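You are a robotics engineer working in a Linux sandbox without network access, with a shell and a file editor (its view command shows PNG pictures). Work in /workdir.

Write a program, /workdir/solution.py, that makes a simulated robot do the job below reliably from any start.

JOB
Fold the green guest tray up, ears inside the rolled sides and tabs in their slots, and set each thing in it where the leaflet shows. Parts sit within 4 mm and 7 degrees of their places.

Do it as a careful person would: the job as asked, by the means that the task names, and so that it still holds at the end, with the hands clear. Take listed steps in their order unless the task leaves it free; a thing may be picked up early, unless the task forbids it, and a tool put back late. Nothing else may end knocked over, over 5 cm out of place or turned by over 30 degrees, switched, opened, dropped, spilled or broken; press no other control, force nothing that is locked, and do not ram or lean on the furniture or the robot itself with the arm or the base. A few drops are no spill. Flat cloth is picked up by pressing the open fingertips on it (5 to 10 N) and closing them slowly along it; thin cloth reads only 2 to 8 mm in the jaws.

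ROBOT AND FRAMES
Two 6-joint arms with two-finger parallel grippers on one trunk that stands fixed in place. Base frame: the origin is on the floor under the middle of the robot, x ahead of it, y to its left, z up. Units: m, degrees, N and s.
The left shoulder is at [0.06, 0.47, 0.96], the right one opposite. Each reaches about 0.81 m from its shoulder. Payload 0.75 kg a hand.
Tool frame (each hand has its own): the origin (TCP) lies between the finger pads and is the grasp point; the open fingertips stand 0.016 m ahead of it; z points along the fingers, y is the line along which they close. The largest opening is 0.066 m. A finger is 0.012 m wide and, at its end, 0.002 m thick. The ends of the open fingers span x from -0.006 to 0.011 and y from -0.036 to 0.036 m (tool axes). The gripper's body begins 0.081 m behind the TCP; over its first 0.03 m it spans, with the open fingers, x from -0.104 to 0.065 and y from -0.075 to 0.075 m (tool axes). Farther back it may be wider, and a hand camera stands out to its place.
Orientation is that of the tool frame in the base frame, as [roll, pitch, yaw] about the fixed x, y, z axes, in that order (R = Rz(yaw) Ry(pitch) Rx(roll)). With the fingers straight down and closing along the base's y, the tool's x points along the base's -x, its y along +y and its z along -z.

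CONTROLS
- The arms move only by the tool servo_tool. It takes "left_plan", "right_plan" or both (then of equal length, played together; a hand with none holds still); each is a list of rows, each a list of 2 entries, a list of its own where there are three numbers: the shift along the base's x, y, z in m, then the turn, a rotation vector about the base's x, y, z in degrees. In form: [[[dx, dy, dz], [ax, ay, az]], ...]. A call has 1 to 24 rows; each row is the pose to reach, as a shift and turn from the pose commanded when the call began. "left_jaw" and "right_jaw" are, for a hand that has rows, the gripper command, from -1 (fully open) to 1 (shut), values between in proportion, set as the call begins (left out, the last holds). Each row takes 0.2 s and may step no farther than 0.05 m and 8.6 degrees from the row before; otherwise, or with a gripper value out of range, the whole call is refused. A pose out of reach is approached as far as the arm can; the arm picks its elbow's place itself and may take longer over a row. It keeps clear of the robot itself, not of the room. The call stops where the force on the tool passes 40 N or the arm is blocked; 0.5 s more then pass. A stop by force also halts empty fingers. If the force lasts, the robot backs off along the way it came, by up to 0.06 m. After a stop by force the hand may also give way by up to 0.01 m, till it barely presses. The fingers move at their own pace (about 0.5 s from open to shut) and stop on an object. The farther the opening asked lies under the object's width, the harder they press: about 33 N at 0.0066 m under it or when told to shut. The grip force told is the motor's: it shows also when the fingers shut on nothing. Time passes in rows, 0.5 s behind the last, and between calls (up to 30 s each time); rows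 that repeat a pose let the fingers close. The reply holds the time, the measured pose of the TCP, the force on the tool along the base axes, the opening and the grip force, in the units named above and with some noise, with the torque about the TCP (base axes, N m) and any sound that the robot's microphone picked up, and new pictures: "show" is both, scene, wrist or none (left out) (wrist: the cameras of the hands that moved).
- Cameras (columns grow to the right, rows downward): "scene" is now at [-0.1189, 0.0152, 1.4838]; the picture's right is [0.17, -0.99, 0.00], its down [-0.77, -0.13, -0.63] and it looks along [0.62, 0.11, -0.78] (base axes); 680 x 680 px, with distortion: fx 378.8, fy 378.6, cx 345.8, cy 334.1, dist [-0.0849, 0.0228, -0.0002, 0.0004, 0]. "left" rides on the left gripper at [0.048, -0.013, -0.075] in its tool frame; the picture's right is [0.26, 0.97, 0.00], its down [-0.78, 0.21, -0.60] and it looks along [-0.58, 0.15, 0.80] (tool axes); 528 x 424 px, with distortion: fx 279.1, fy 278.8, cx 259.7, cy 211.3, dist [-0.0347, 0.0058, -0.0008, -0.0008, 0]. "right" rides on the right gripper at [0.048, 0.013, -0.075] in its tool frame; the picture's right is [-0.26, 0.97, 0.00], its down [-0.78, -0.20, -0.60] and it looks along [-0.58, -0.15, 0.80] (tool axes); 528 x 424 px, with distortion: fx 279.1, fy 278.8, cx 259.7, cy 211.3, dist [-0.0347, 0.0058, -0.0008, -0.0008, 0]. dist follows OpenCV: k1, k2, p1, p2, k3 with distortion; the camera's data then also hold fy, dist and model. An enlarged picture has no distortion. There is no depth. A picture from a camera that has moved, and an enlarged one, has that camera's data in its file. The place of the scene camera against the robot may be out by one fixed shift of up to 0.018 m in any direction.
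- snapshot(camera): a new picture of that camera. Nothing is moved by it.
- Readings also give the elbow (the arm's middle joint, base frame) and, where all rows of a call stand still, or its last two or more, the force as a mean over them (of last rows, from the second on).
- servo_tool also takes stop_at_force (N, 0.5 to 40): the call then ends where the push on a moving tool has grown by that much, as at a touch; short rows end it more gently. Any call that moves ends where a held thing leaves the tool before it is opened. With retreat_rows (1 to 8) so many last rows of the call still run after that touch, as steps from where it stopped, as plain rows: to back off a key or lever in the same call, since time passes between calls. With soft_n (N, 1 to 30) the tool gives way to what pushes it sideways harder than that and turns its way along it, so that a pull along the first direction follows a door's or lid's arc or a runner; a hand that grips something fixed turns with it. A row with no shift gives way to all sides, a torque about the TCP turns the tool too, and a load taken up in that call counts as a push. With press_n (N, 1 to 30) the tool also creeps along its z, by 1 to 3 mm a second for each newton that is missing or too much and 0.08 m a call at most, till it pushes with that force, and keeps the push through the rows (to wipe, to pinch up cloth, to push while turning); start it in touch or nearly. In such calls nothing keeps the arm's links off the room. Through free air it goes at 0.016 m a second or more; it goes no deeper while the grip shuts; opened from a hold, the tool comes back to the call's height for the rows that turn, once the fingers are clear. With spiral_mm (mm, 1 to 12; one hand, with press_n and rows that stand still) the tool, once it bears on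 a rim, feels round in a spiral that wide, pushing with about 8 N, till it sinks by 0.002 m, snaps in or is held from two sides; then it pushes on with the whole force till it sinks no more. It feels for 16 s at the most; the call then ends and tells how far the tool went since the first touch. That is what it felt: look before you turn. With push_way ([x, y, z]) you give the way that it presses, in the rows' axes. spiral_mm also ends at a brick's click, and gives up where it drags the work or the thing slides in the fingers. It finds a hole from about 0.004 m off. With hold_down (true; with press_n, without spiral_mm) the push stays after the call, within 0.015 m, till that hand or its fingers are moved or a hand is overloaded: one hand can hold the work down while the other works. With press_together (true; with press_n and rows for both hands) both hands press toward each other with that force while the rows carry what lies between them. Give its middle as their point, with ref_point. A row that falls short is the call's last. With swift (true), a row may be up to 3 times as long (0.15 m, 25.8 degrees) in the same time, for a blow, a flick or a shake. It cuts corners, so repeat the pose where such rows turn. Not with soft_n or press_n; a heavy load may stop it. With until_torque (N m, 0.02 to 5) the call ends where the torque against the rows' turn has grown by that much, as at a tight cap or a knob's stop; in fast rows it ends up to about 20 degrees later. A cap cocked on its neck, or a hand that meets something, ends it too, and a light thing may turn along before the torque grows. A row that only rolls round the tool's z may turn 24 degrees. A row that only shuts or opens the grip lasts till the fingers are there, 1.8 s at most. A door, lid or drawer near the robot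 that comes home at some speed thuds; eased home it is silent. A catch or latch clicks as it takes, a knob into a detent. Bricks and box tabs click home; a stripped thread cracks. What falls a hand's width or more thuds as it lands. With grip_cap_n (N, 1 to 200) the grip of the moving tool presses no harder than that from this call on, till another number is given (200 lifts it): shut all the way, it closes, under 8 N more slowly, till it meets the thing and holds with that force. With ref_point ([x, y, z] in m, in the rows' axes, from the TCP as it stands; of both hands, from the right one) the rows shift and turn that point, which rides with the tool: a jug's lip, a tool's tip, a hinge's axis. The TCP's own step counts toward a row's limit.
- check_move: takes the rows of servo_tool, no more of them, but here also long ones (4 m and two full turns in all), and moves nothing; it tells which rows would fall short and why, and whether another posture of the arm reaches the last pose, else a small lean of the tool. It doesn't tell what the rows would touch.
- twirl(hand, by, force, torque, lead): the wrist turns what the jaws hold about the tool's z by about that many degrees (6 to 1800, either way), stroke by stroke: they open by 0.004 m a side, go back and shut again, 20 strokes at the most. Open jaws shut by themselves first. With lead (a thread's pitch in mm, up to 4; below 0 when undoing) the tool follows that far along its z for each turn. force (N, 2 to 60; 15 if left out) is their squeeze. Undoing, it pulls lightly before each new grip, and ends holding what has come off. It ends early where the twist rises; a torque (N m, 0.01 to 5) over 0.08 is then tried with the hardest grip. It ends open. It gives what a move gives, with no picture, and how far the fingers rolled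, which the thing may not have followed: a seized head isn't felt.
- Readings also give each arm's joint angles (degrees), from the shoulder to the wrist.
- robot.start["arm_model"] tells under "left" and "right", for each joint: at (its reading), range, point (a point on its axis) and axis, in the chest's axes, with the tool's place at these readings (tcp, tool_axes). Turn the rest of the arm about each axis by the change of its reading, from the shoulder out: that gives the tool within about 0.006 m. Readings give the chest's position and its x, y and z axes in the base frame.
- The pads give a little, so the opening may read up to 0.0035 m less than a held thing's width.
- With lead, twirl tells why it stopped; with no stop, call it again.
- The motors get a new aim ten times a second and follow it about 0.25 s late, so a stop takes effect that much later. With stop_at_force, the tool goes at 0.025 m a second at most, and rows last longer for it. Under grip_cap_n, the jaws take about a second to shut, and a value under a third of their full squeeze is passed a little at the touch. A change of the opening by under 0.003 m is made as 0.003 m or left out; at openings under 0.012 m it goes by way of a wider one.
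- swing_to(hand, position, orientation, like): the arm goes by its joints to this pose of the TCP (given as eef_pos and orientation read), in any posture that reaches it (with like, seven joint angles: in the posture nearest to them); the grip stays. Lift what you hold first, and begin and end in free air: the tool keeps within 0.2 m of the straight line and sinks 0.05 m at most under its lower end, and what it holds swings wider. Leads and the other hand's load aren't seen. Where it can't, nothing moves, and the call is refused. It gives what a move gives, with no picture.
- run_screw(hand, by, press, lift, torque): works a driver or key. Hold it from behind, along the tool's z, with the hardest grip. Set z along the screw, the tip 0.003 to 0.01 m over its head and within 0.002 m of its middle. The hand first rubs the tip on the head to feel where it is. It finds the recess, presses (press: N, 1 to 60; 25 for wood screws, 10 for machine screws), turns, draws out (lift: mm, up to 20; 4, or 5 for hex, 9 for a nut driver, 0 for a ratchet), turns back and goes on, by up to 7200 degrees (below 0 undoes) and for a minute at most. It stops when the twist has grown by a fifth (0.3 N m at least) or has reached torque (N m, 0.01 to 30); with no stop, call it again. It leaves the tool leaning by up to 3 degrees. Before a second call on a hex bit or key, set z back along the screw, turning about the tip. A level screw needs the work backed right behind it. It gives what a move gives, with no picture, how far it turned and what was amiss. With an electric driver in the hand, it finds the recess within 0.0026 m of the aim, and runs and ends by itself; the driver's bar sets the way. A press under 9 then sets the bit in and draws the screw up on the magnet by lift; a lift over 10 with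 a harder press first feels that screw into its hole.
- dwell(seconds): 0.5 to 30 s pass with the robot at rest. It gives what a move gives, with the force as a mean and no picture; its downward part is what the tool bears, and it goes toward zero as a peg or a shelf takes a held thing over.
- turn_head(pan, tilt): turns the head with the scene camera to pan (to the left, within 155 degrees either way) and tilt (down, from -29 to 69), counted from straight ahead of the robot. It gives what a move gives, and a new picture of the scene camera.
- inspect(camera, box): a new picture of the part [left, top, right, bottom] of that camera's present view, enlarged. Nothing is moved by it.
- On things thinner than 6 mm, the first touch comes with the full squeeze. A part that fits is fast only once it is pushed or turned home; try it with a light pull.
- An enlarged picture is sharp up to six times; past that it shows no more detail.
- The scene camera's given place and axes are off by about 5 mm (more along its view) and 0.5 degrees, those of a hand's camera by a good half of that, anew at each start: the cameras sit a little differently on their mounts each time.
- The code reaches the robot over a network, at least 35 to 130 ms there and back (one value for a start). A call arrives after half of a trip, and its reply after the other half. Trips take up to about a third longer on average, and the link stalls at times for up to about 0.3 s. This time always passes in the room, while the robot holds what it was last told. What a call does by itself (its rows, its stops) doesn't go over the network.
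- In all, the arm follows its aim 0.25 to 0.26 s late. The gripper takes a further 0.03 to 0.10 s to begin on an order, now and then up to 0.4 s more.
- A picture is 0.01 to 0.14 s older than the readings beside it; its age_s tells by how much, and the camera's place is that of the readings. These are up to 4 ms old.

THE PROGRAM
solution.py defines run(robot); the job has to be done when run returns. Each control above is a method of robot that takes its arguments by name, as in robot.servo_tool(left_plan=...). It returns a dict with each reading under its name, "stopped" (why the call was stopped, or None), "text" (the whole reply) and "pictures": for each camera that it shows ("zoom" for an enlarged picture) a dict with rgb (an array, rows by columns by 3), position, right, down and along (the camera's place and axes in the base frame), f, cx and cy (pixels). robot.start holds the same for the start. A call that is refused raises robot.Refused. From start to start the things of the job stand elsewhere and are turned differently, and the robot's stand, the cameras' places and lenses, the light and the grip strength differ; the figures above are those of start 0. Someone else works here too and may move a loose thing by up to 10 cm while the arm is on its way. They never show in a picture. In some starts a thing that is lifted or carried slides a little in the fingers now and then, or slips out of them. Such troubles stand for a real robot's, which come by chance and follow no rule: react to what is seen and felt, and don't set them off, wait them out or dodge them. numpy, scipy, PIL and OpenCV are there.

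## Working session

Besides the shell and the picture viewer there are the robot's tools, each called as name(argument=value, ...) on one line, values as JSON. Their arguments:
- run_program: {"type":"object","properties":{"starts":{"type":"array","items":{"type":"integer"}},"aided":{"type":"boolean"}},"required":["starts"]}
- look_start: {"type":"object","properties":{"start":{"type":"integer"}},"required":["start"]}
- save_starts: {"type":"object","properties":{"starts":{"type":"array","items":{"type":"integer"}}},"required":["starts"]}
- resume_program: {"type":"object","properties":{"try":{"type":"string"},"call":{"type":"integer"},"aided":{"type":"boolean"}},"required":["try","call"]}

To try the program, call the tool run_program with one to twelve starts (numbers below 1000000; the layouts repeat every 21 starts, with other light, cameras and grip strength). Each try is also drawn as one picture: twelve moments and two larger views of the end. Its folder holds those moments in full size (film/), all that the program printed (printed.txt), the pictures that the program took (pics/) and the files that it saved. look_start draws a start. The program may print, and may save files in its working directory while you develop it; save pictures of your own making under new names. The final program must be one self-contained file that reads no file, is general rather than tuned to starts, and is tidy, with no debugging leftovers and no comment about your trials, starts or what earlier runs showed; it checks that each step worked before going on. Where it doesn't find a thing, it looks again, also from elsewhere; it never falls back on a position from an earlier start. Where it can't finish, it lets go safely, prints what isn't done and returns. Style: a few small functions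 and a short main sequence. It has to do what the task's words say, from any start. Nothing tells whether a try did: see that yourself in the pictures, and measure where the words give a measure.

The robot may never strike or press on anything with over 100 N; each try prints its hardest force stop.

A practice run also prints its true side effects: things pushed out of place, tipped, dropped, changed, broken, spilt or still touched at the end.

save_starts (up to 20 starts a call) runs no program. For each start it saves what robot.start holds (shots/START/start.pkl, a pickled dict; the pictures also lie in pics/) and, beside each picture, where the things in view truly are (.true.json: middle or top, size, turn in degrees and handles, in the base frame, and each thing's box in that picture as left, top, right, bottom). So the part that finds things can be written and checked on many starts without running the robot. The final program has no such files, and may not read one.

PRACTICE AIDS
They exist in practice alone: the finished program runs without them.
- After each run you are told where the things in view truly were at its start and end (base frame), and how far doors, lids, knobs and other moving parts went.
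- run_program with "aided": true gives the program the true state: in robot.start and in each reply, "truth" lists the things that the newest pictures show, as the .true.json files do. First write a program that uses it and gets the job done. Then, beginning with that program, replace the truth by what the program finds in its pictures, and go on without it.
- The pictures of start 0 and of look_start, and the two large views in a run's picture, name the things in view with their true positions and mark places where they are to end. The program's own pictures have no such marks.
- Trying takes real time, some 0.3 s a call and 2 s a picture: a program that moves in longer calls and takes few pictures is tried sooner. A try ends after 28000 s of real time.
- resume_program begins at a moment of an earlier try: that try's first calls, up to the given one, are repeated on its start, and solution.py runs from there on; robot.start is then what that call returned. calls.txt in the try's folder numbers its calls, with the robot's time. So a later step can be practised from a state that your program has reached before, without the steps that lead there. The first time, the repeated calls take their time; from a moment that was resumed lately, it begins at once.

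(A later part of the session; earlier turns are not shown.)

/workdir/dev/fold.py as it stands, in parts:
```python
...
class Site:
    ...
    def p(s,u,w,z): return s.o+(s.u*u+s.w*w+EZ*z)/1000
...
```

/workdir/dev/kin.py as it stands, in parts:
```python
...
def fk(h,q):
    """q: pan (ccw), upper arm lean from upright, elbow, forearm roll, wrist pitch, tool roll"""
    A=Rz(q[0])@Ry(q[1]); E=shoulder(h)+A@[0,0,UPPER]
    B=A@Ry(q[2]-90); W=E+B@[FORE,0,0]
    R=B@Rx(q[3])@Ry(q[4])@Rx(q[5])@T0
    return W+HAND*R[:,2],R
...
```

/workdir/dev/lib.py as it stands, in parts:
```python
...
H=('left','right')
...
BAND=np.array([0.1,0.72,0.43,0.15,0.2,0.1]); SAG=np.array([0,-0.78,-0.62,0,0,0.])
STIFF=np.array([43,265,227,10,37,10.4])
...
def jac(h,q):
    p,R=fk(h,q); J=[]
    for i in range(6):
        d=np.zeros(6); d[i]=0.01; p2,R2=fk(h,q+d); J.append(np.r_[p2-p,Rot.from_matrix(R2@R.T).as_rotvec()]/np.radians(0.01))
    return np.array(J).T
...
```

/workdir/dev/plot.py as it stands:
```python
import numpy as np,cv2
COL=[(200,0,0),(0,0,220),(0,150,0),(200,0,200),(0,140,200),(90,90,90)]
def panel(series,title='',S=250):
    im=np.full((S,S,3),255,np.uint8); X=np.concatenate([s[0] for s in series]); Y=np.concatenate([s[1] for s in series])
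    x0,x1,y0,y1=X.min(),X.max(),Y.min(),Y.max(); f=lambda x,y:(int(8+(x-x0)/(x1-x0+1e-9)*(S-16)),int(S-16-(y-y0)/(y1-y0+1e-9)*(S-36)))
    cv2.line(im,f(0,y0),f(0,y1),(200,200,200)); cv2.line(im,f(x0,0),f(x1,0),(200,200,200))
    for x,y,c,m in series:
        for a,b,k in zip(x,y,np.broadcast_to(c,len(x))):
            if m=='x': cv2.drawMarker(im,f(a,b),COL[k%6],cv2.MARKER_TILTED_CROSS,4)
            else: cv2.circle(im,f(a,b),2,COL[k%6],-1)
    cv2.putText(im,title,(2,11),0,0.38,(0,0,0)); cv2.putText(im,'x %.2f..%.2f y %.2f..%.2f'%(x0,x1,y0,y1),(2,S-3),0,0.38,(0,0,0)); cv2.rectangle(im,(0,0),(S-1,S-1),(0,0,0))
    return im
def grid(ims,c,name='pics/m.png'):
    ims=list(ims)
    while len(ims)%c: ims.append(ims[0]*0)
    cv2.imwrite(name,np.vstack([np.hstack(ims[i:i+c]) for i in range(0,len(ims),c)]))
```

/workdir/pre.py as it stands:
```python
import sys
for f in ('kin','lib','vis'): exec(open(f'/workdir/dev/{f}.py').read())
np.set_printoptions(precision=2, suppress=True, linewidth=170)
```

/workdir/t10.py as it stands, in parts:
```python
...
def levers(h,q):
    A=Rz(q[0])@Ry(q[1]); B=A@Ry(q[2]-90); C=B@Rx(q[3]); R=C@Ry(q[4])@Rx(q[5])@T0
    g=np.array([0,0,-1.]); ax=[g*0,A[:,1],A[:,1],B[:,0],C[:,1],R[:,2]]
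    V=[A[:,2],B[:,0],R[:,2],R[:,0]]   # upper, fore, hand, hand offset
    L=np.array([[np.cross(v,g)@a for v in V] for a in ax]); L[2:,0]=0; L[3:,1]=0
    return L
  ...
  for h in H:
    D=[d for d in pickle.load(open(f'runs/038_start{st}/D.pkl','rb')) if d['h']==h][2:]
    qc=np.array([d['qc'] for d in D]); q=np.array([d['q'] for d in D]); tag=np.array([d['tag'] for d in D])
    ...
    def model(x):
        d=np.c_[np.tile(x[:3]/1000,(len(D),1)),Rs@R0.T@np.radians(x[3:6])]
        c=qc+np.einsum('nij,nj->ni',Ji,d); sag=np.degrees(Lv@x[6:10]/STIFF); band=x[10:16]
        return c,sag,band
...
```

View /workdir/pics/m.png

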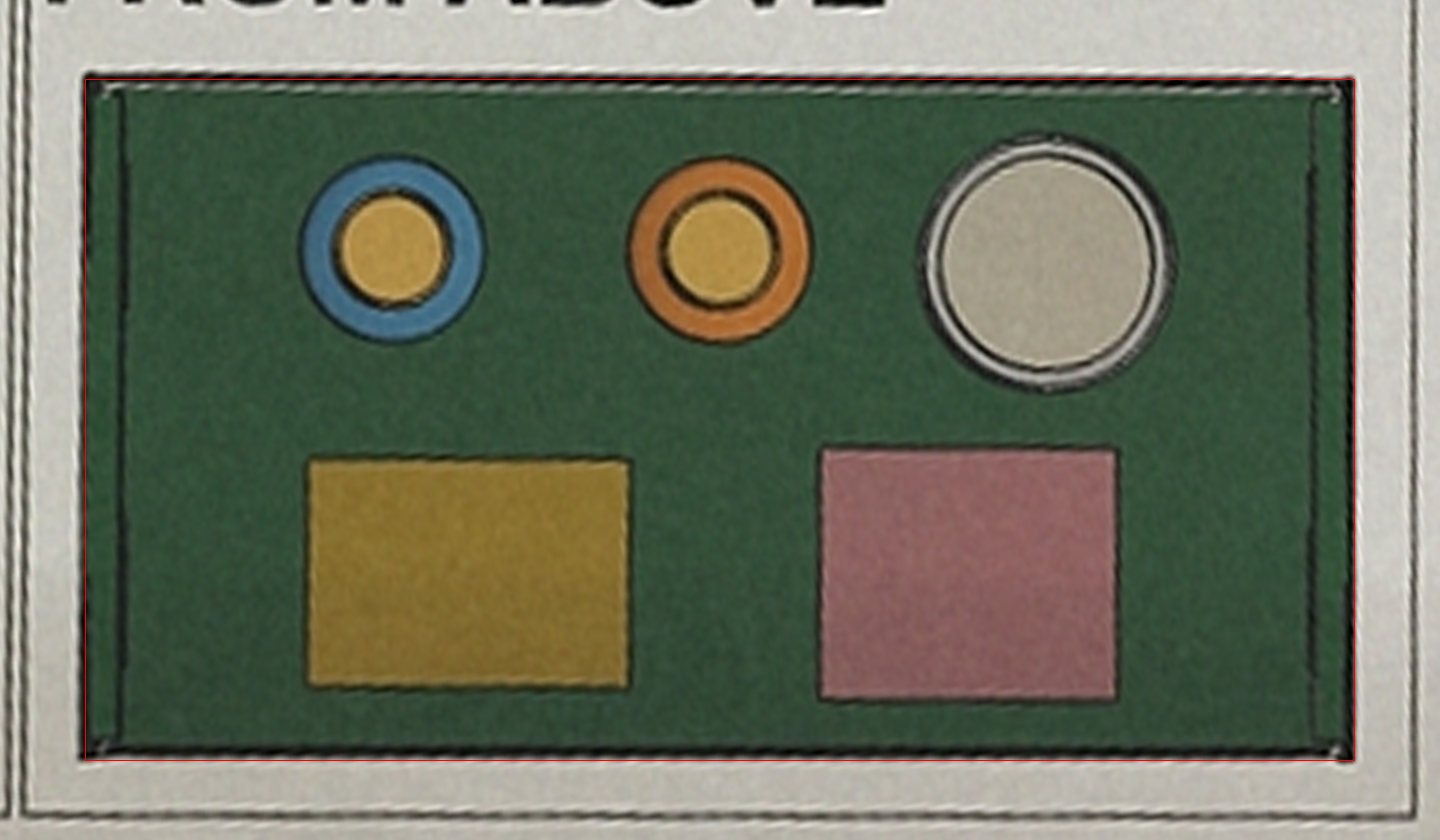

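```bash
cd /workdir && cat dev/e4.py t5.py t6.py; ls runs
```

```text
def run(robot):
    b=Bot(robot); rng=np.random.default_rng(0); T=b.truth['tray']; c=np.array(T['centre']); out=[]
    A={h:Arm(b,h) for h in H}
    for h,sg in (('left',1),('right',-1)): A[h].to([0.33,0.33*sg,0.95],DOWN,learn=1)
    for h,sg in (('left',1),('right',-1)):
        a=A[h]; n=0
        while n<22:
            tip=c+[rng.uniform(-0.1,0.0),sg*rng.uniform(0.0,0.16),rng.uniform(0.07,0.15)]
            az=np.radians(rng.uniform(10,100)); tl=np.radians(rng.uniform(0,45))
            z=np.array([np.sin(tl)*np.cos(az),-sg*np.sin(tl)*np.sin(az),-np.cos(tl)])
            ro=np.radians(rng.uniform(10,120)); x=np.array([-np.cos(ro),sg*np.sin(ro),0])
            R=frame(z,np.cross(z,x))
            D,k=ik(h,tip,R)
            if D>0.59: continue
            n+=1
            a.to(tip,R); r=a.to(tip,R,show='wrist'); a.say()
            out.append((h,{k:v for k,v in r.items() if k!='truth'},a.log[-1])); a.learn(0.5)
        a.to([0.33,0.33*sg,0.95],DOWN)
    b.note(robot.snapshot(camera='scene'))
    z=b.zoom(c,0.45)
    pickle.dump((out,T,z,b.cams['scene']),open('out.pkl','wb'))
exec(open('pre.py').read())
def jac(h,q):
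    p,R=fk(h,q); J=[]
    for i in range(6):
        p2,R2=fk(h,q+np.eye(6)[i]*1e-3); J.append(np.r_[p2-p,Rot.from_matrix(R2@R.T).as_rotvec()]/np.radians(1e-3))
    return np.array(J).T
def grav(h,q):
    # torque arms of unit masses
    p,R=fk(h,q); A=Rz(q[0])@Ry(q[1]); S=shoulder(h); E=S+A@[0,0,UPPER]; W=p-HAND*R[:,2]
    J=jac(h,q); G=W+0.09*R[:,2]-0.012*R[:,0]; g=np.array([0,0,-9.81]); ax=J[3:].T
    t=np.array([ax[j]@np.cross(G-o,0.9*g) for j,o in enumerate([S,S,E,W,W,W])])
    t[1]+=ax[1]@(np.cross((E+W)/2-S,0.9*g)+np.cross(S+(E-S)*0.6-S,0.8*g)); t[2]+=ax[2]@np.cross((W-E)/2,0.9*g)
    return t
for run in sys.argv[1:]:
  res=pickle.load(open(run+'/fit.pkl','rb'))
  for h in H:
    L=[r for r in res if r[0]==h and r[2]>60]
    Gs=[grav(h,r[5][2]) for r in L]
    def f(x,use,raw=False):
        o=[]
        for (_,d,n,m,J,(qd,qc,q,s,F,M)),g in zip(L,Gs):
            p,R=fk(h,q); dq=x[:6]+use[0]*x[12:18]*g+use[1]*x[18:24]*np.tanh(g/0.05)+use[2]*x[24:30]*s
            p2,R2=fk(h,q+dq); p2=p2+R2@x[6:9]/1000+np.r_[x[30:32],0]/1000; R2=R2@Rot.from_rotvec(x[9:12],degrees=True).as_matrix()
            e=np.r_[p2-p-d[:3],Rot.from_matrix(R2@(rmat(d[3:])@R).T).as_rotvec()]
            o.append(np.r_[e[:3]*1000,np.degrees(e[3:])]*([1]*6 if raw else [1,1,1,4,4,4]))
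        return np.array(o) if raw else np.r_[np.ravel(o),x*np.r_[[0.1]*6,[0.15]*3,[1]*3,[0.1]*6,[0.3]*12,1,1]]
    for use in ((0,0,0),(1,0,0),(1,1,0),(1,1,1)):
        x=least_squares(f,np.zeros(32),args=(use,)).x
        print(h,use,'res',f(x,use,True).std(0),'off',x[:6],'cam',x[6:12])
        if sum(use): print('      grav',x[12:18],'lash',x[18:24],'fric',x[24:30])
    print('g range',np.min(Gs,0),np.max(Gs,0))
exec(open('pre.py').read())
import json
P,N,I=outline(); ims=[]
for s in (13,0,7,10,11,16):
    d=pickle.load(open(f'shots/{s}/start.pkl','rb')); pic=d['pictures']['scene']
    T=[t for t in json.load(open(f'shots/{s}/pics/000_scene.true.json'))['things'] if t['name']=='green guest tray'][0]
    c=np.array(T['centre']); c[2]=TABLE; RT=Rz((T['yaw']%180)-90)
    x,n,m,ex=fit_cam(pic,P[I<7]@RT.T+c,N[I<7]@RT.T,pic['position'],reaches=(16,10,6,4,3),prior=(0.015,0.01))
    print(s,n,m,x[:3]*1000,np.degrees(x[3:])); pic=moved(pic,x,pic['position'])
    k=900; Y,X=np.meshgrid(np.arange(0.45,-0.42,-1/k),np.arange(0.72,0.18,-1/k))
    uv=proj(pic,np.c_[X.ravel(),Y.ravel(),np.full(X.size,TABLE)]).astype(np.float32).reshape(*X.shape,2)
    im=cv2.remap(pic['rgb'],uv[...,0],uv[...,1],cv2.INTER_CUBIC)
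    for xx in np.arange(0.2,0.72,0.05):
        v=int((0.72-xx)*k); cv2.line(im,(0,v),(im.shape[1],v),(255,0,0),1) if xx<0.41 else None; cv2.putText(im,'%.2f'%xx,(0,v),0,0.4,(255,0,0))
    cv2.putText(im,str(s),(60,20),0,0.7,(255,255,0),2); ims.append(im)
cv2.imwrite('pics/m.png',np.vstack([np.hstack(ims[i:i+2]) for i in range(0,6,2)])[:,:,::-1])
002_start1
003_start0
004_start0
005_start0
006_start13
007_start13
008_start13
009_start13
010_start13
011_start13
012_start13
013_start13
014_start13
015_start13
016_start13
017_start13
018_start13
019_start13
020_start13
021_start13
022_start13
023_start13
024_start13
025_start13
026_start13
027_start13
028_start13
029_start13
030_start13
031_start13
032_start13
033_start13
034_start13
035_start13
036_start13
037_start13
038_start0
038_start13
038_start5
039_start13
040_start13
041_start13
042_start0
```

```bash
cd /workdir && python3 - <<'E'
import cv2,numpy as np
ims=[cv2.resize(cv2.imread(f'shots/{s}/pics/000_scene.png')[60:560],None,fx=0.56,fy=0.56,interpolation=cv2.INTER_AREA) for s in range(20)]
for i,m in enumerate(ims): cv2.putText(m,str(i),(4,20),0,0.7,(0,255,255),2)
cv2.imwrite('pics/m.png',np.vstack([np.hstack(ims[i:i+5]) for i in range(0,20,5)]))
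E
```

```text
(no output)
```

View /workdir/pics/m.png

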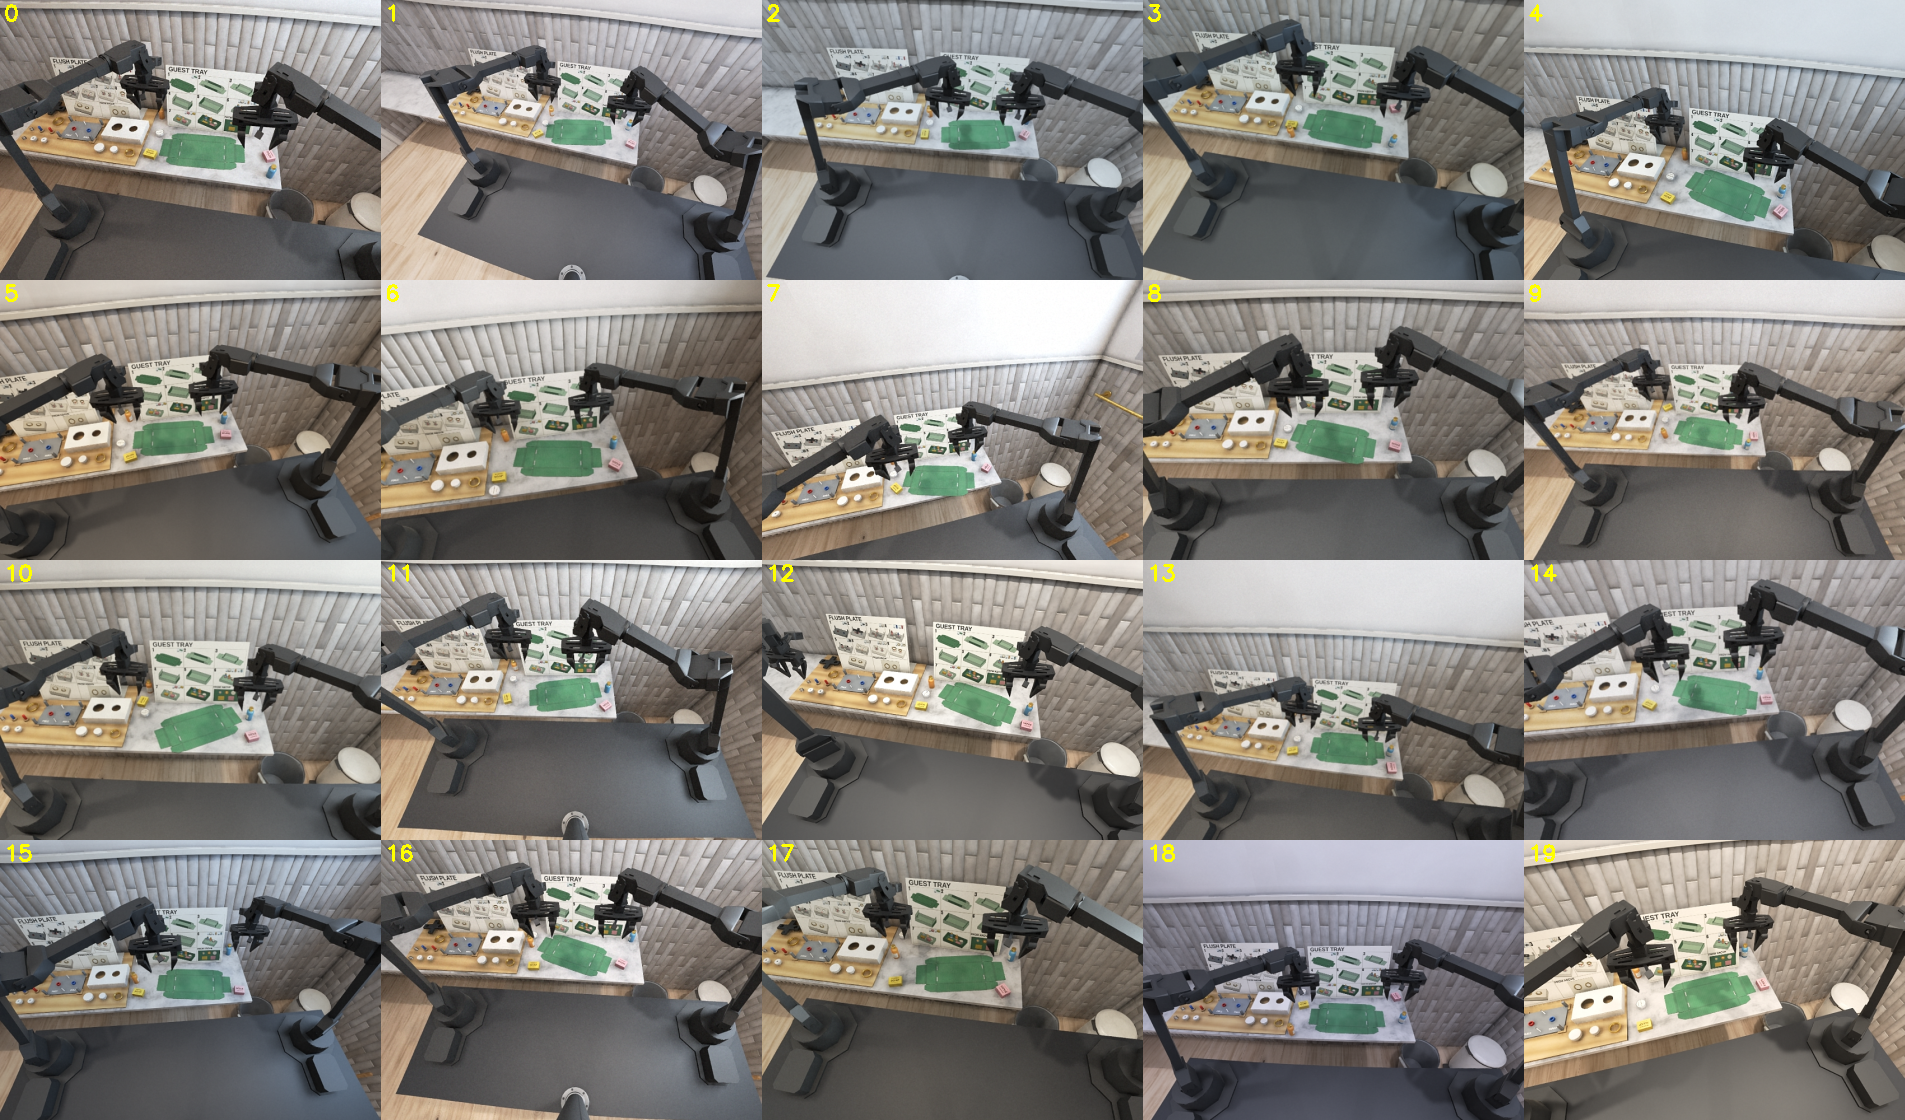

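```bash
cd /workdir && ls runs/*/fit.pkl runs/*/out.pkl; cat t4.py pre.py; python3 t5.py $(dirname $(ls runs/*/fit.pkl)); nproc; free -g | head -2
```

```text
runs/005_start0/out.pkl
runs/006_start13/out.pkl
runs/007_start13/fit.pkl
runs/007_start13/out.pkl
runs/020_start13/out.pkl
exec(open('pre.py').read())
out,T,z,sc=pickle.load(open(sys.argv[1]+'/out.pkl','rb'))
c=np.array(T['centre']); c[2]=TABLE; RT=Rz((T['yaw']%180)-90)
P,N,I=outline(); Pw=P@RT.T+c; Nw=N@RT.T; ims=[]; res=[]
for h,r,l in out:
    pic=r['pictures'][h]; tcp=np.array(r[h+'_eef_pos']); R=Rot.from_euler('xyz',r[h+'_orientation'],degrees=True).as_matrix()
    x,n,m,ex=fit_cam(pic,Pw,Nw,tcp)
    sd=np.sqrt(np.diag(np.linalg.inv(ex[2].T@ex[2])))
    print(h[0],n,'%.2f'%m,'dp',x[:3]*1000,'dR',np.degrees(x[3:]),'tool',np.degrees(R.T@x[3:]),'sd %.1f'%(sd[:3].max()*1000),np.round(l[2]).astype(int))
    res.append((h,x,n,m,ex[2],l))
    im=pic['rgb'].copy()
    for u,v in proj(moved(pic,x,tcp),Pw[ex[0]]): cv2.circle(im,(int(u),int(v)),1,(255,0,0),-1)
    ims.append(cv2.resize(im,(330,265),interpolation=cv2.INTER_AREA))
ims=ims[:8]+ims[22:26]
cv2.imwrite('pics/m.png',np.vstack([np.hstack(ims[i:i+4]) for i in range(0,12,4)])[:,:,::-1])
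pickle.dump(res,open(sys.argv[1]+'/fit.pkl','wb'))
import sys
for f in ('kin','lib','vis'): exec(open(f'/workdir/dev/{f}.py').read())
np.set_printoptions(precision=2, suppress=True, linewidth=170)
left (0, 0, 0) res [0.54 1.01 0.84 0.1  0.2  0.09] off [-0.55  0.51 -0.38  3.08  1.53 -1.16] cam [ 0.99  0.4  -6.15 -0.26 -0.04 -0.01]
left (1, 0, 0) res [0.47 1.04 0.81 0.12 0.21 0.07] off [-0.56  0.85 -0.69  3.13  1.5  -1.19] cam [ 0.94  0.36 -6.35 -0.24 -0.03 -0.01]
      grav [-0.   -0.04  0.07 -0.38  0.09 -0.78] lash [ 0. -0. -0. -0.  0. -0.] fric [-0.  0.  0.  0.  0.  0.]
left (1, 1, 0) res [0.46 1.05 0.82 0.12 0.2  0.07] off [-0.56  0.77 -0.61  3.14  1.48 -1.2 ] cam [ 0.93  0.37 -6.35 -0.24 -0.03 -0.01]
      grav [-0.   -0.04  0.06 -0.58 -0.01  1.09] lash [-0.    0.09 -0.07  0.05  0.06 -0.11] fric [-0.  0.  0.  0.  0.  0.]
left (1, 1, 1) res [0.47 0.96 0.8  0.12 0.2  0.07] off [-0.6   0.9  -0.86  3.18  1.51 -1.26] cam [ 0.91  0.39 -6.48 -0.23 -0.04 -0.01]
      grav [ 0.   -0.05  0.14 -0.7  -0.44  2.58] lash [-0.    0.1  -0.1   0.05  0.12 -0.16] fric [-0.03 -0.   -0.01 -0.06 -0.12 -0.07]
g range [-0.    5.16  2.81 -0.28 -0.32 -0.06] [0.   8.78 3.92 0.39 0.45 0.06]
right (0, 0, 0) res [0.71 1.07 0.84 0.17 0.24 0.09] off [ 2.25  1.09 -0.63 -6.9  -1.02  0.13] cam [ 3.08  1.48 -1.95  0.2  -0.21  0.  ]
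right (1, 0, 0) res [0.67 1.04 0.73 0.18 0.23 0.1 ] off [ 2.25  1.29 -1.91 -6.98 -1.09  0.19] cam [ 3.    1.69 -2.06  0.15 -0.21  0.  ]
      grav [ 0.   -0.03  0.36 -0.16  0.02 -1.48] lash [-0.  0.  0.  0. -0.  0.] fric [ 0. -0.  0.  0. -0.  0.]
right (1, 1, 0) res [0.68 1.05 0.73 0.18 0.23 0.1 ] off [ 2.26  1.17 -1.69 -6.99 -1.13  0.2 ] cam [ 2.97  1.69 -2.08  0.14 -0.22  0.  ]
      grav [ 0.   -0.03  0.35 -0.44 -0.1  -3.05] lash [ 0.    0.13 -0.19  0.06  0.09  0.1 ] fric [-0.  0. -0. -0. -0. -0.]
right (1, 1, 1) res [0.72 1.   0.67 0.17 0.23 0.1 ] off [ 2.26  1.33 -1.73 -7.02 -1.09  0.23] cam [ 2.95  1.76 -2.17  0.13 -0.21  0.  ]
      grav [-0.   -0.05  0.38 -0.39 -0.29 -2.85] lash [ 0.    0.15 -0.19  0.05  0.07  0.08] fric [-0.01 -0.01 -0.06  0.01 -0.05  0.  ]
g range [-0.    5.79  3.39 -0.45 -0.07 -0.04] [ 0.   10.12  4.23  0.2   0.54  0.06]
2
               total        used        free      shared  buff/cache   available
Mem:               3           0           3           0           0           3
```

```bash
cd /workdir && python3 - <<'E'
exec(open('t10.py').read().split('ims=[]')[0])
# common fit: load-dependent friction
sets=[]
for st in (13,0,5):
  for h in H:
    A=pickle.load(open(f'runs/038_start{st}/D.pkl','rb')); D=[d for d in A if d['h']==h][2:]
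    qc=np.array([d['qc'] for d in D]); q=np.array([d['q'] for d in D]); tag=np.array([d['tag'] for d in D])
    Ji=np.array([np.degrees(np.linalg.inv(jac(h,x))) for x in qc]); Lv=np.array([levers(h,x) for x in q])
    Rs=np.array([fk(h,x)[1] for x in qc]); R0=fk(h,A[H.index(h)]['qc'])[1]; sets.append((qc,q,tag,Ji,Lv,Rs@R0.T))
def res(x,raw=False):
    o=[]
    for i,(qc,q,tag,Ji,Lv,RR) in enumerate(sets):
        y=x[11+6*i:17+6*i]; d=np.c_[np.tile(y[:3]/1000,(len(q),1)),RR@np.radians(y[3:])]
        sag=np.degrees(Lv[...,:3]@x[:3]/STIFF); band=x[3:9]+np.abs(sag)*[0,x[9],x[10],0,0,0]; e=qc+np.einsum('nij,nj->ni',Ji,d)+sag
        k=(tag[1:]=='move')&(np.abs(np.diff(q,axis=0)).max(1)>0)
        o.append((np.clip(q[:-1],(e-band)[1:],(e+band)[1:])-q[1:])[k])
    return np.vstack(o) if raw else np.vstack(o).ravel()
x=least_squares(res,np.r_[4,2.4,0.08,BAND,0,0,np.tile([0,0,7,0,0,0],6)],loss='soft_l1',f_scale=0.15).x
print(x[:11].round(3),res(x,True).std(0)); print(x[11:].reshape(6,6).round(1))
E
python3 - <<'E'
import pickle
d=pickle.load(open('/workdir/shots/12/start.pkl','rb')); print(d['text']); print({k:(v if k!='rgb' else v.shape) for k,v in d['pictures']['left'].items()}); print(d['arm_model']['left'])
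import numpy as np
for s in range(20):
    d=pickle.load(open(f'/workdir/shots/{s}/start.pkl','rb')); p=d['pictures']['scene']; print(s,d['left_eef_pos'],d['right_eef_pos'],d['head pan, tilt'],np.round(p['position'],2),round(p['f']),round(d['pictures']['left']['f']))
E
```

```text
[ 3.953  2.6    0.069  0.135  0.107  0.614  0.18   0.174  0.12   0.658 -0.386] [0.0815 0.0948 0.1893 0.1703 0.1968 0.2081]
[[ 2.  -0.9  6.7 -0.5 -1.   0. ]
 [ 1.4  1.6  9.3  0.8 -0.7  0. ]
 [ 0.8 -0.8  7.2 -0.6 -0.9 -0. ]
 [ 0.1 -0.3  8.6  0.8 -0.5 -0. ]
 [ 0.3 -1.4  7.7 -0.9 -0.7 -0.1]
 [ 1.3  1.1  7.6  0.8 -0.6  0.1]]
clock: 0.0
left_eef_pos: [0.321, 0.7208, 0.9915]
left_orientation: [-178.9, -1.1, -179.9]
left_ft_force: [0.4, 0.2, -0.5]
left_ft_torque: [-0.03, 0.04, 0.0]
left_opening: 0.066
left_grip_force: 0.1
left_joint angles: [-43.9, 2.9, 0.0, 99.7, 0.0, 79.0, -43.8]
left_elbow: [0.1141, 0.5219, 1.2569]
right_eef_pos: [0.3286, -0.1279, 1.023]
right_orientation: [-179.2, -0.6, -179.8]
right_ft_force: [-0.1, 0.1, -0.4]
right_ft_torque: [-0.02, 0.0, 0.0]
right_opening: 0.066
right_grip_force: 0.0
right_joint angles: [51.9, 15.8, 0.0, 76.1, 0.0, 89.2, 51.6]
right_elbow: [0.146, -0.361, 1.2331]
chest position: [0.0001, 0.0001, 0.9601]
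chest axes: [[1.0, -0.0004, 0.0], [0.0004, 1.0, 0.0], [0.0, 0.0, 1.0]]
head pan, tilt: [9.4, 52.7]
{'position': array([0.2748, 0.7092, 1.0668]), 'right': array([-0.2577,  0.9661, -0.0143]), 'down': array([0.7876, 0.2187, 0.5761]), 'along': array([ 0.5597,  0.1372, -0.8172]), 'f': 279.1, 'cx': 259.7, 'cy': 211.3, 'fy': 278.8, 'dist': array([-0.0347,  0.0058, -0.0008, -0.0008,  0.    ]), 'model': 'radial', 'age_s': 0.107, 'rgb': (424, 528, 3)}
{'at': [-43.9, 2.88, 0.0, 99.7, 0.0, 79.03, -43.85], 'range': [[-175.0, 175.0], [-104.0, 70.0], [0.0, 0.0], [2.0, 178.0], [-175.0, 175.0], [-105.0, 126.0], [-175.0, 175.0]], 'point': [[0.06, 0.47, -0.048], [0.06, 0.47, 0.0], [0.06, 0.47, 0.0], [0.1137, 0.5217, 0.2966], [0.2544, 0.6571, 0.253], [0.3247, 0.7247, 0.2312], [0.3226, 0.7227, 0.1265]], 'axis': [[0.0, 0.0, -1.0], [-0.6934, 0.7205, 0.0], [0.0, 0.0, 0.0], [-0.6934, 0.7205, 0.0], [-0.7032, -0.6768, 0.2179], [-0.6935, 0.7205, -0.0001], [0.0203, 0.0196, 0.9996]], 'slides': [False, False, False, False, False, False, False], 'tcp': [0.3207, 0.7208, 0.0316], 'tool_axes': [[-0.9998, -0.0016, 0.0195], [-0.002, 0.9998, -0.0196], [-0.0195, -0.0196, -0.9996]]}
0 [0.4203, 0.28, 1.0379] [0.2788, -0.0724, 1.0679] [9.8, 51.2] [-0.12  0.02  1.48] 379 279
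1 [0.4153, 0.298, 1.0048] [0.3482, -0.0561, 1.02] [15.6, 56.9] [-0.13  0.02  1.48] 294 279
2 [0.3397, 0.0944, 0.9918] [0.3208, -0.1463, 1.0089] [5.7, 58.0] [-0.13  0.01  1.47] 316 279
3 [0.3693, 0.1946, 1.0312] [0.3325, -0.1164, 1.0165] [9.6, 59.1] [-0.13  0.01  1.47] 336 279
4 [0.4874, 0.3498, 0.9761] [0.3493, -0.046, 0.9902] [11.4, 42.9] [-0.11  0.02  1.5 ] 366 279
5 [0.3264, 0.1356, 1.0316] [0.3172, -0.1543, 1.0176] [-11.3, 52.6] [-0.12 -0.02  1.48] 345 279
6 [0.3898, 0.1478, 0.9745] [0.384, -0.1614, 0.9661] [-9.1, 48.2] [-0.12 -0.01  1.49] 364 279
7 [0.2794, 0.0735, 1.0645] [0.3681, -0.1963, 1.0155] [-14.7, 39.2] [-0.11 -0.03  1.5 ] 296 279
8 [0.278, 0.0795, 1.0721] [0.3147, -0.1601, 1.0696] [-1.0, 53.6] [-0.12 -0.    1.48] 353 279
9 [0.4342, 0.2783, 0.999] [0.2782, -0.0765, 1.0403] [2.0, 54.0] [-0.12  0.    1.48] 295 279
10 [0.4336, 0.2548, 0.9923] [0.3841, -0.1611, 0.9742] [1.2, 48.4] [-0.11  0.    1.49] 389 279
11 [0.3423, 0.2394, 1.0404] [0.2869, -0.0292, 1.0516] [1.4, 61.1] [-0.13  0.    1.47] 297 279
12 [0.321, 0.7208, 0.9915] [0.3286, -0.1279, 1.023] [9.4, 52.7] [-0.12  0.01  1.48] 349 279
13 [0.3613, 0.2085, 0.9817] [0.3378, -0.0971, 0.9693] [7.4, 43.8] [-0.11  0.01  1.5 ] 307 279
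14 [0.344, 0.0744, 1.0075] [0.3131, -0.1635, 1.0687] [-6.2, 56.0] [-0.12 -0.01  1.48] 366 279
15 [0.2813, 0.0626, 1.0504] [0.4299, -0.2788, 0.9735] [-5.1, 56.5] [-0.12 -0.01  1.48] 309 279
16 [0.3179, 0.1534, 1.0188] [0.3359, -0.1053, 1.0082] [3.0, 63.1] [-0.13  0.    1.47] 317 279
17 [0.3964, 0.2987, 0.9792] [0.2792, -0.0746, 1.0606] [8.0, 57.6] [-0.13  0.01  1.47] 375 279
18 [0.3815, 0.169, 0.9828] [0.369, -0.1948, 1.0182] [1.9, 44.1] [-0.11  0.    1.5 ] 329 279
19 [0.2822, 0.0581, 1.0542] [0.4054, -0.2448, 1.0081] [-14.6, 52.7] [-0.12 -0.02  1.48] 385 279
```

```bash
cd /workdir && ls && ls dev runs | head -100 && cat mk.sh && wc -l dev/*.py && cat dev/kin.py
```

```text
dev
hm.sh
mk.sh
pics
pre.py
runs
sel.py
shots
solution.py
start0
summ.py
t1.py
t10.py
t11.py
t2.py
t3.py
t4.py
t5.py
t6.py
t7.py
t8.py
t9.py
dev:
e1.py
e10.py
e11.py
e12.py
e13.py
e14.py
e15.py
e16.py
e17.py
e18.py
e19.py
e2.py
e20.py
e21.py
e22.py
e23.py
e24.py
e25.py
e3.py
e4.py
e5.py
e6.py
e7.py
e8.py
e9.py
fold.py
kin.py
lib.py
mont.py
plot.py
vis.py

runs:
002_start1
003_start0
004_start0
005_start0
006_start13
007_start13
008_start13
009_start13
010_start13
011_start13
012_start13
013_start13
014_start13
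015_start13
016_start13
017_start13
018_start13
019_start13
020_start13
021_start13
022_start13
023_start13
024_start13
025_start13
026_start13
027_start13
028_start13
029_start13
030_start13
031_start13
032_start13
033_start13
034_start13
035_start13
036_start13
037_start13
038_start0
038_start13
038_start5
039_start13
040_start13
041_start13
042_start0
#!/bin/bash
cat dev/kin.py dev/lib.py dev/vis.py dev/fold.py dev/$1.py > solution.py
   22 dev/e1.py
   12 dev/e10.py
   17 dev/e11.py
   14 dev/e12.py
   24 dev/e13.py
   18 dev/e14.py
    6 dev/e15.py
    5 dev/e16.py
    8 dev/e17.py
    8 dev/e18.py
    7 dev/e19.py
   21 dev/e2.py
   14 dev/e20.py
    5 dev/e21.py
   14 dev/e22.py
   26 dev/e23.py
   25 dev/e24.py
    9 dev/e25.py
   19 dev/e3.py
   21 dev/e4.py
   14 dev/e5.py
   17 dev/e6.py
   15 dev/e7.py
   12 dev/e8.py
   18 dev/e9.py
  131 dev/fold.py
   28 dev/kin.py
  204 dev/lib.py
   10 dev/mont.py
   16 dev/plot.py
   43 dev/vis.py
  803 total
import numpy as np
from scipy.spatial.transform import Rotation as Rot
UPPER,FORE,HAND=0.3059,0.300,0.1997
ELB=np.degrees(np.arctan2(0.06,0.3))
def Rz(a): return Rot.from_euler('z',a,degrees=True).as_matrix()
def Ry(a): return Rot.from_euler('y',a,degrees=True).as_matrix()
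def Rx(a): return Rot.from_euler('x',a,degrees=True).as_matrix()
T0=np.array([[0,0,1.],[0,1,0],[-1,0,0]])  # tool axes in wrist frame (x along the forearm)
def shoulder(h): return np.array([0.06,0.47 if h=='left' else -0.47,0.96])
def fk(h,q):
    """q: pan (ccw), upper arm lean from upright, elbow, forearm roll, wrist pitch, tool roll"""
    A=Rz(q[0])@Ry(q[1]); E=shoulder(h)+A@[0,0,UPPER]
    B=A@Ry(q[2]-90); W=E+B@[FORE,0,0]
    R=B@Rx(q[3])@Ry(q[4])@Rx(q[5])@T0
    return W+HAND*R[:,2],R
def ikq(h,p,R,near=None):
    d=p-HAND*R[:,2]-shoulder(h); D=min(np.linalg.norm(d),UPPER+FORE-1e-4)
    pan=np.degrees(np.arctan2(d[1],d[0])); r=np.hypot(d[0],d[1])
    lean=90-np.degrees(np.arctan2(d[2],r)+np.arccos((UPPER**2+D*D-FORE**2)/(2*UPPER*D)))
    el=np.degrees(np.arccos((D*D-UPPER**2-FORE**2)/(2*UPPER*FORE)))
    M=(Rz(pan)@Ry(lean+el-90)).T@R@T0.T
    a,b,c=Rot.from_matrix(M).as_euler('XYX',degrees=True)
    q=np.array([pan,lean,el,a,b,c])
    if near is not None:
        alt=q+[0,0,0,180,-2*b,180]
        q,alt=[near+(x-near+180)%360-180 for x in (q,alt)]
        if np.abs(alt-near).sum()<np.abs(q-near).sum(): q=alt
    return q
```

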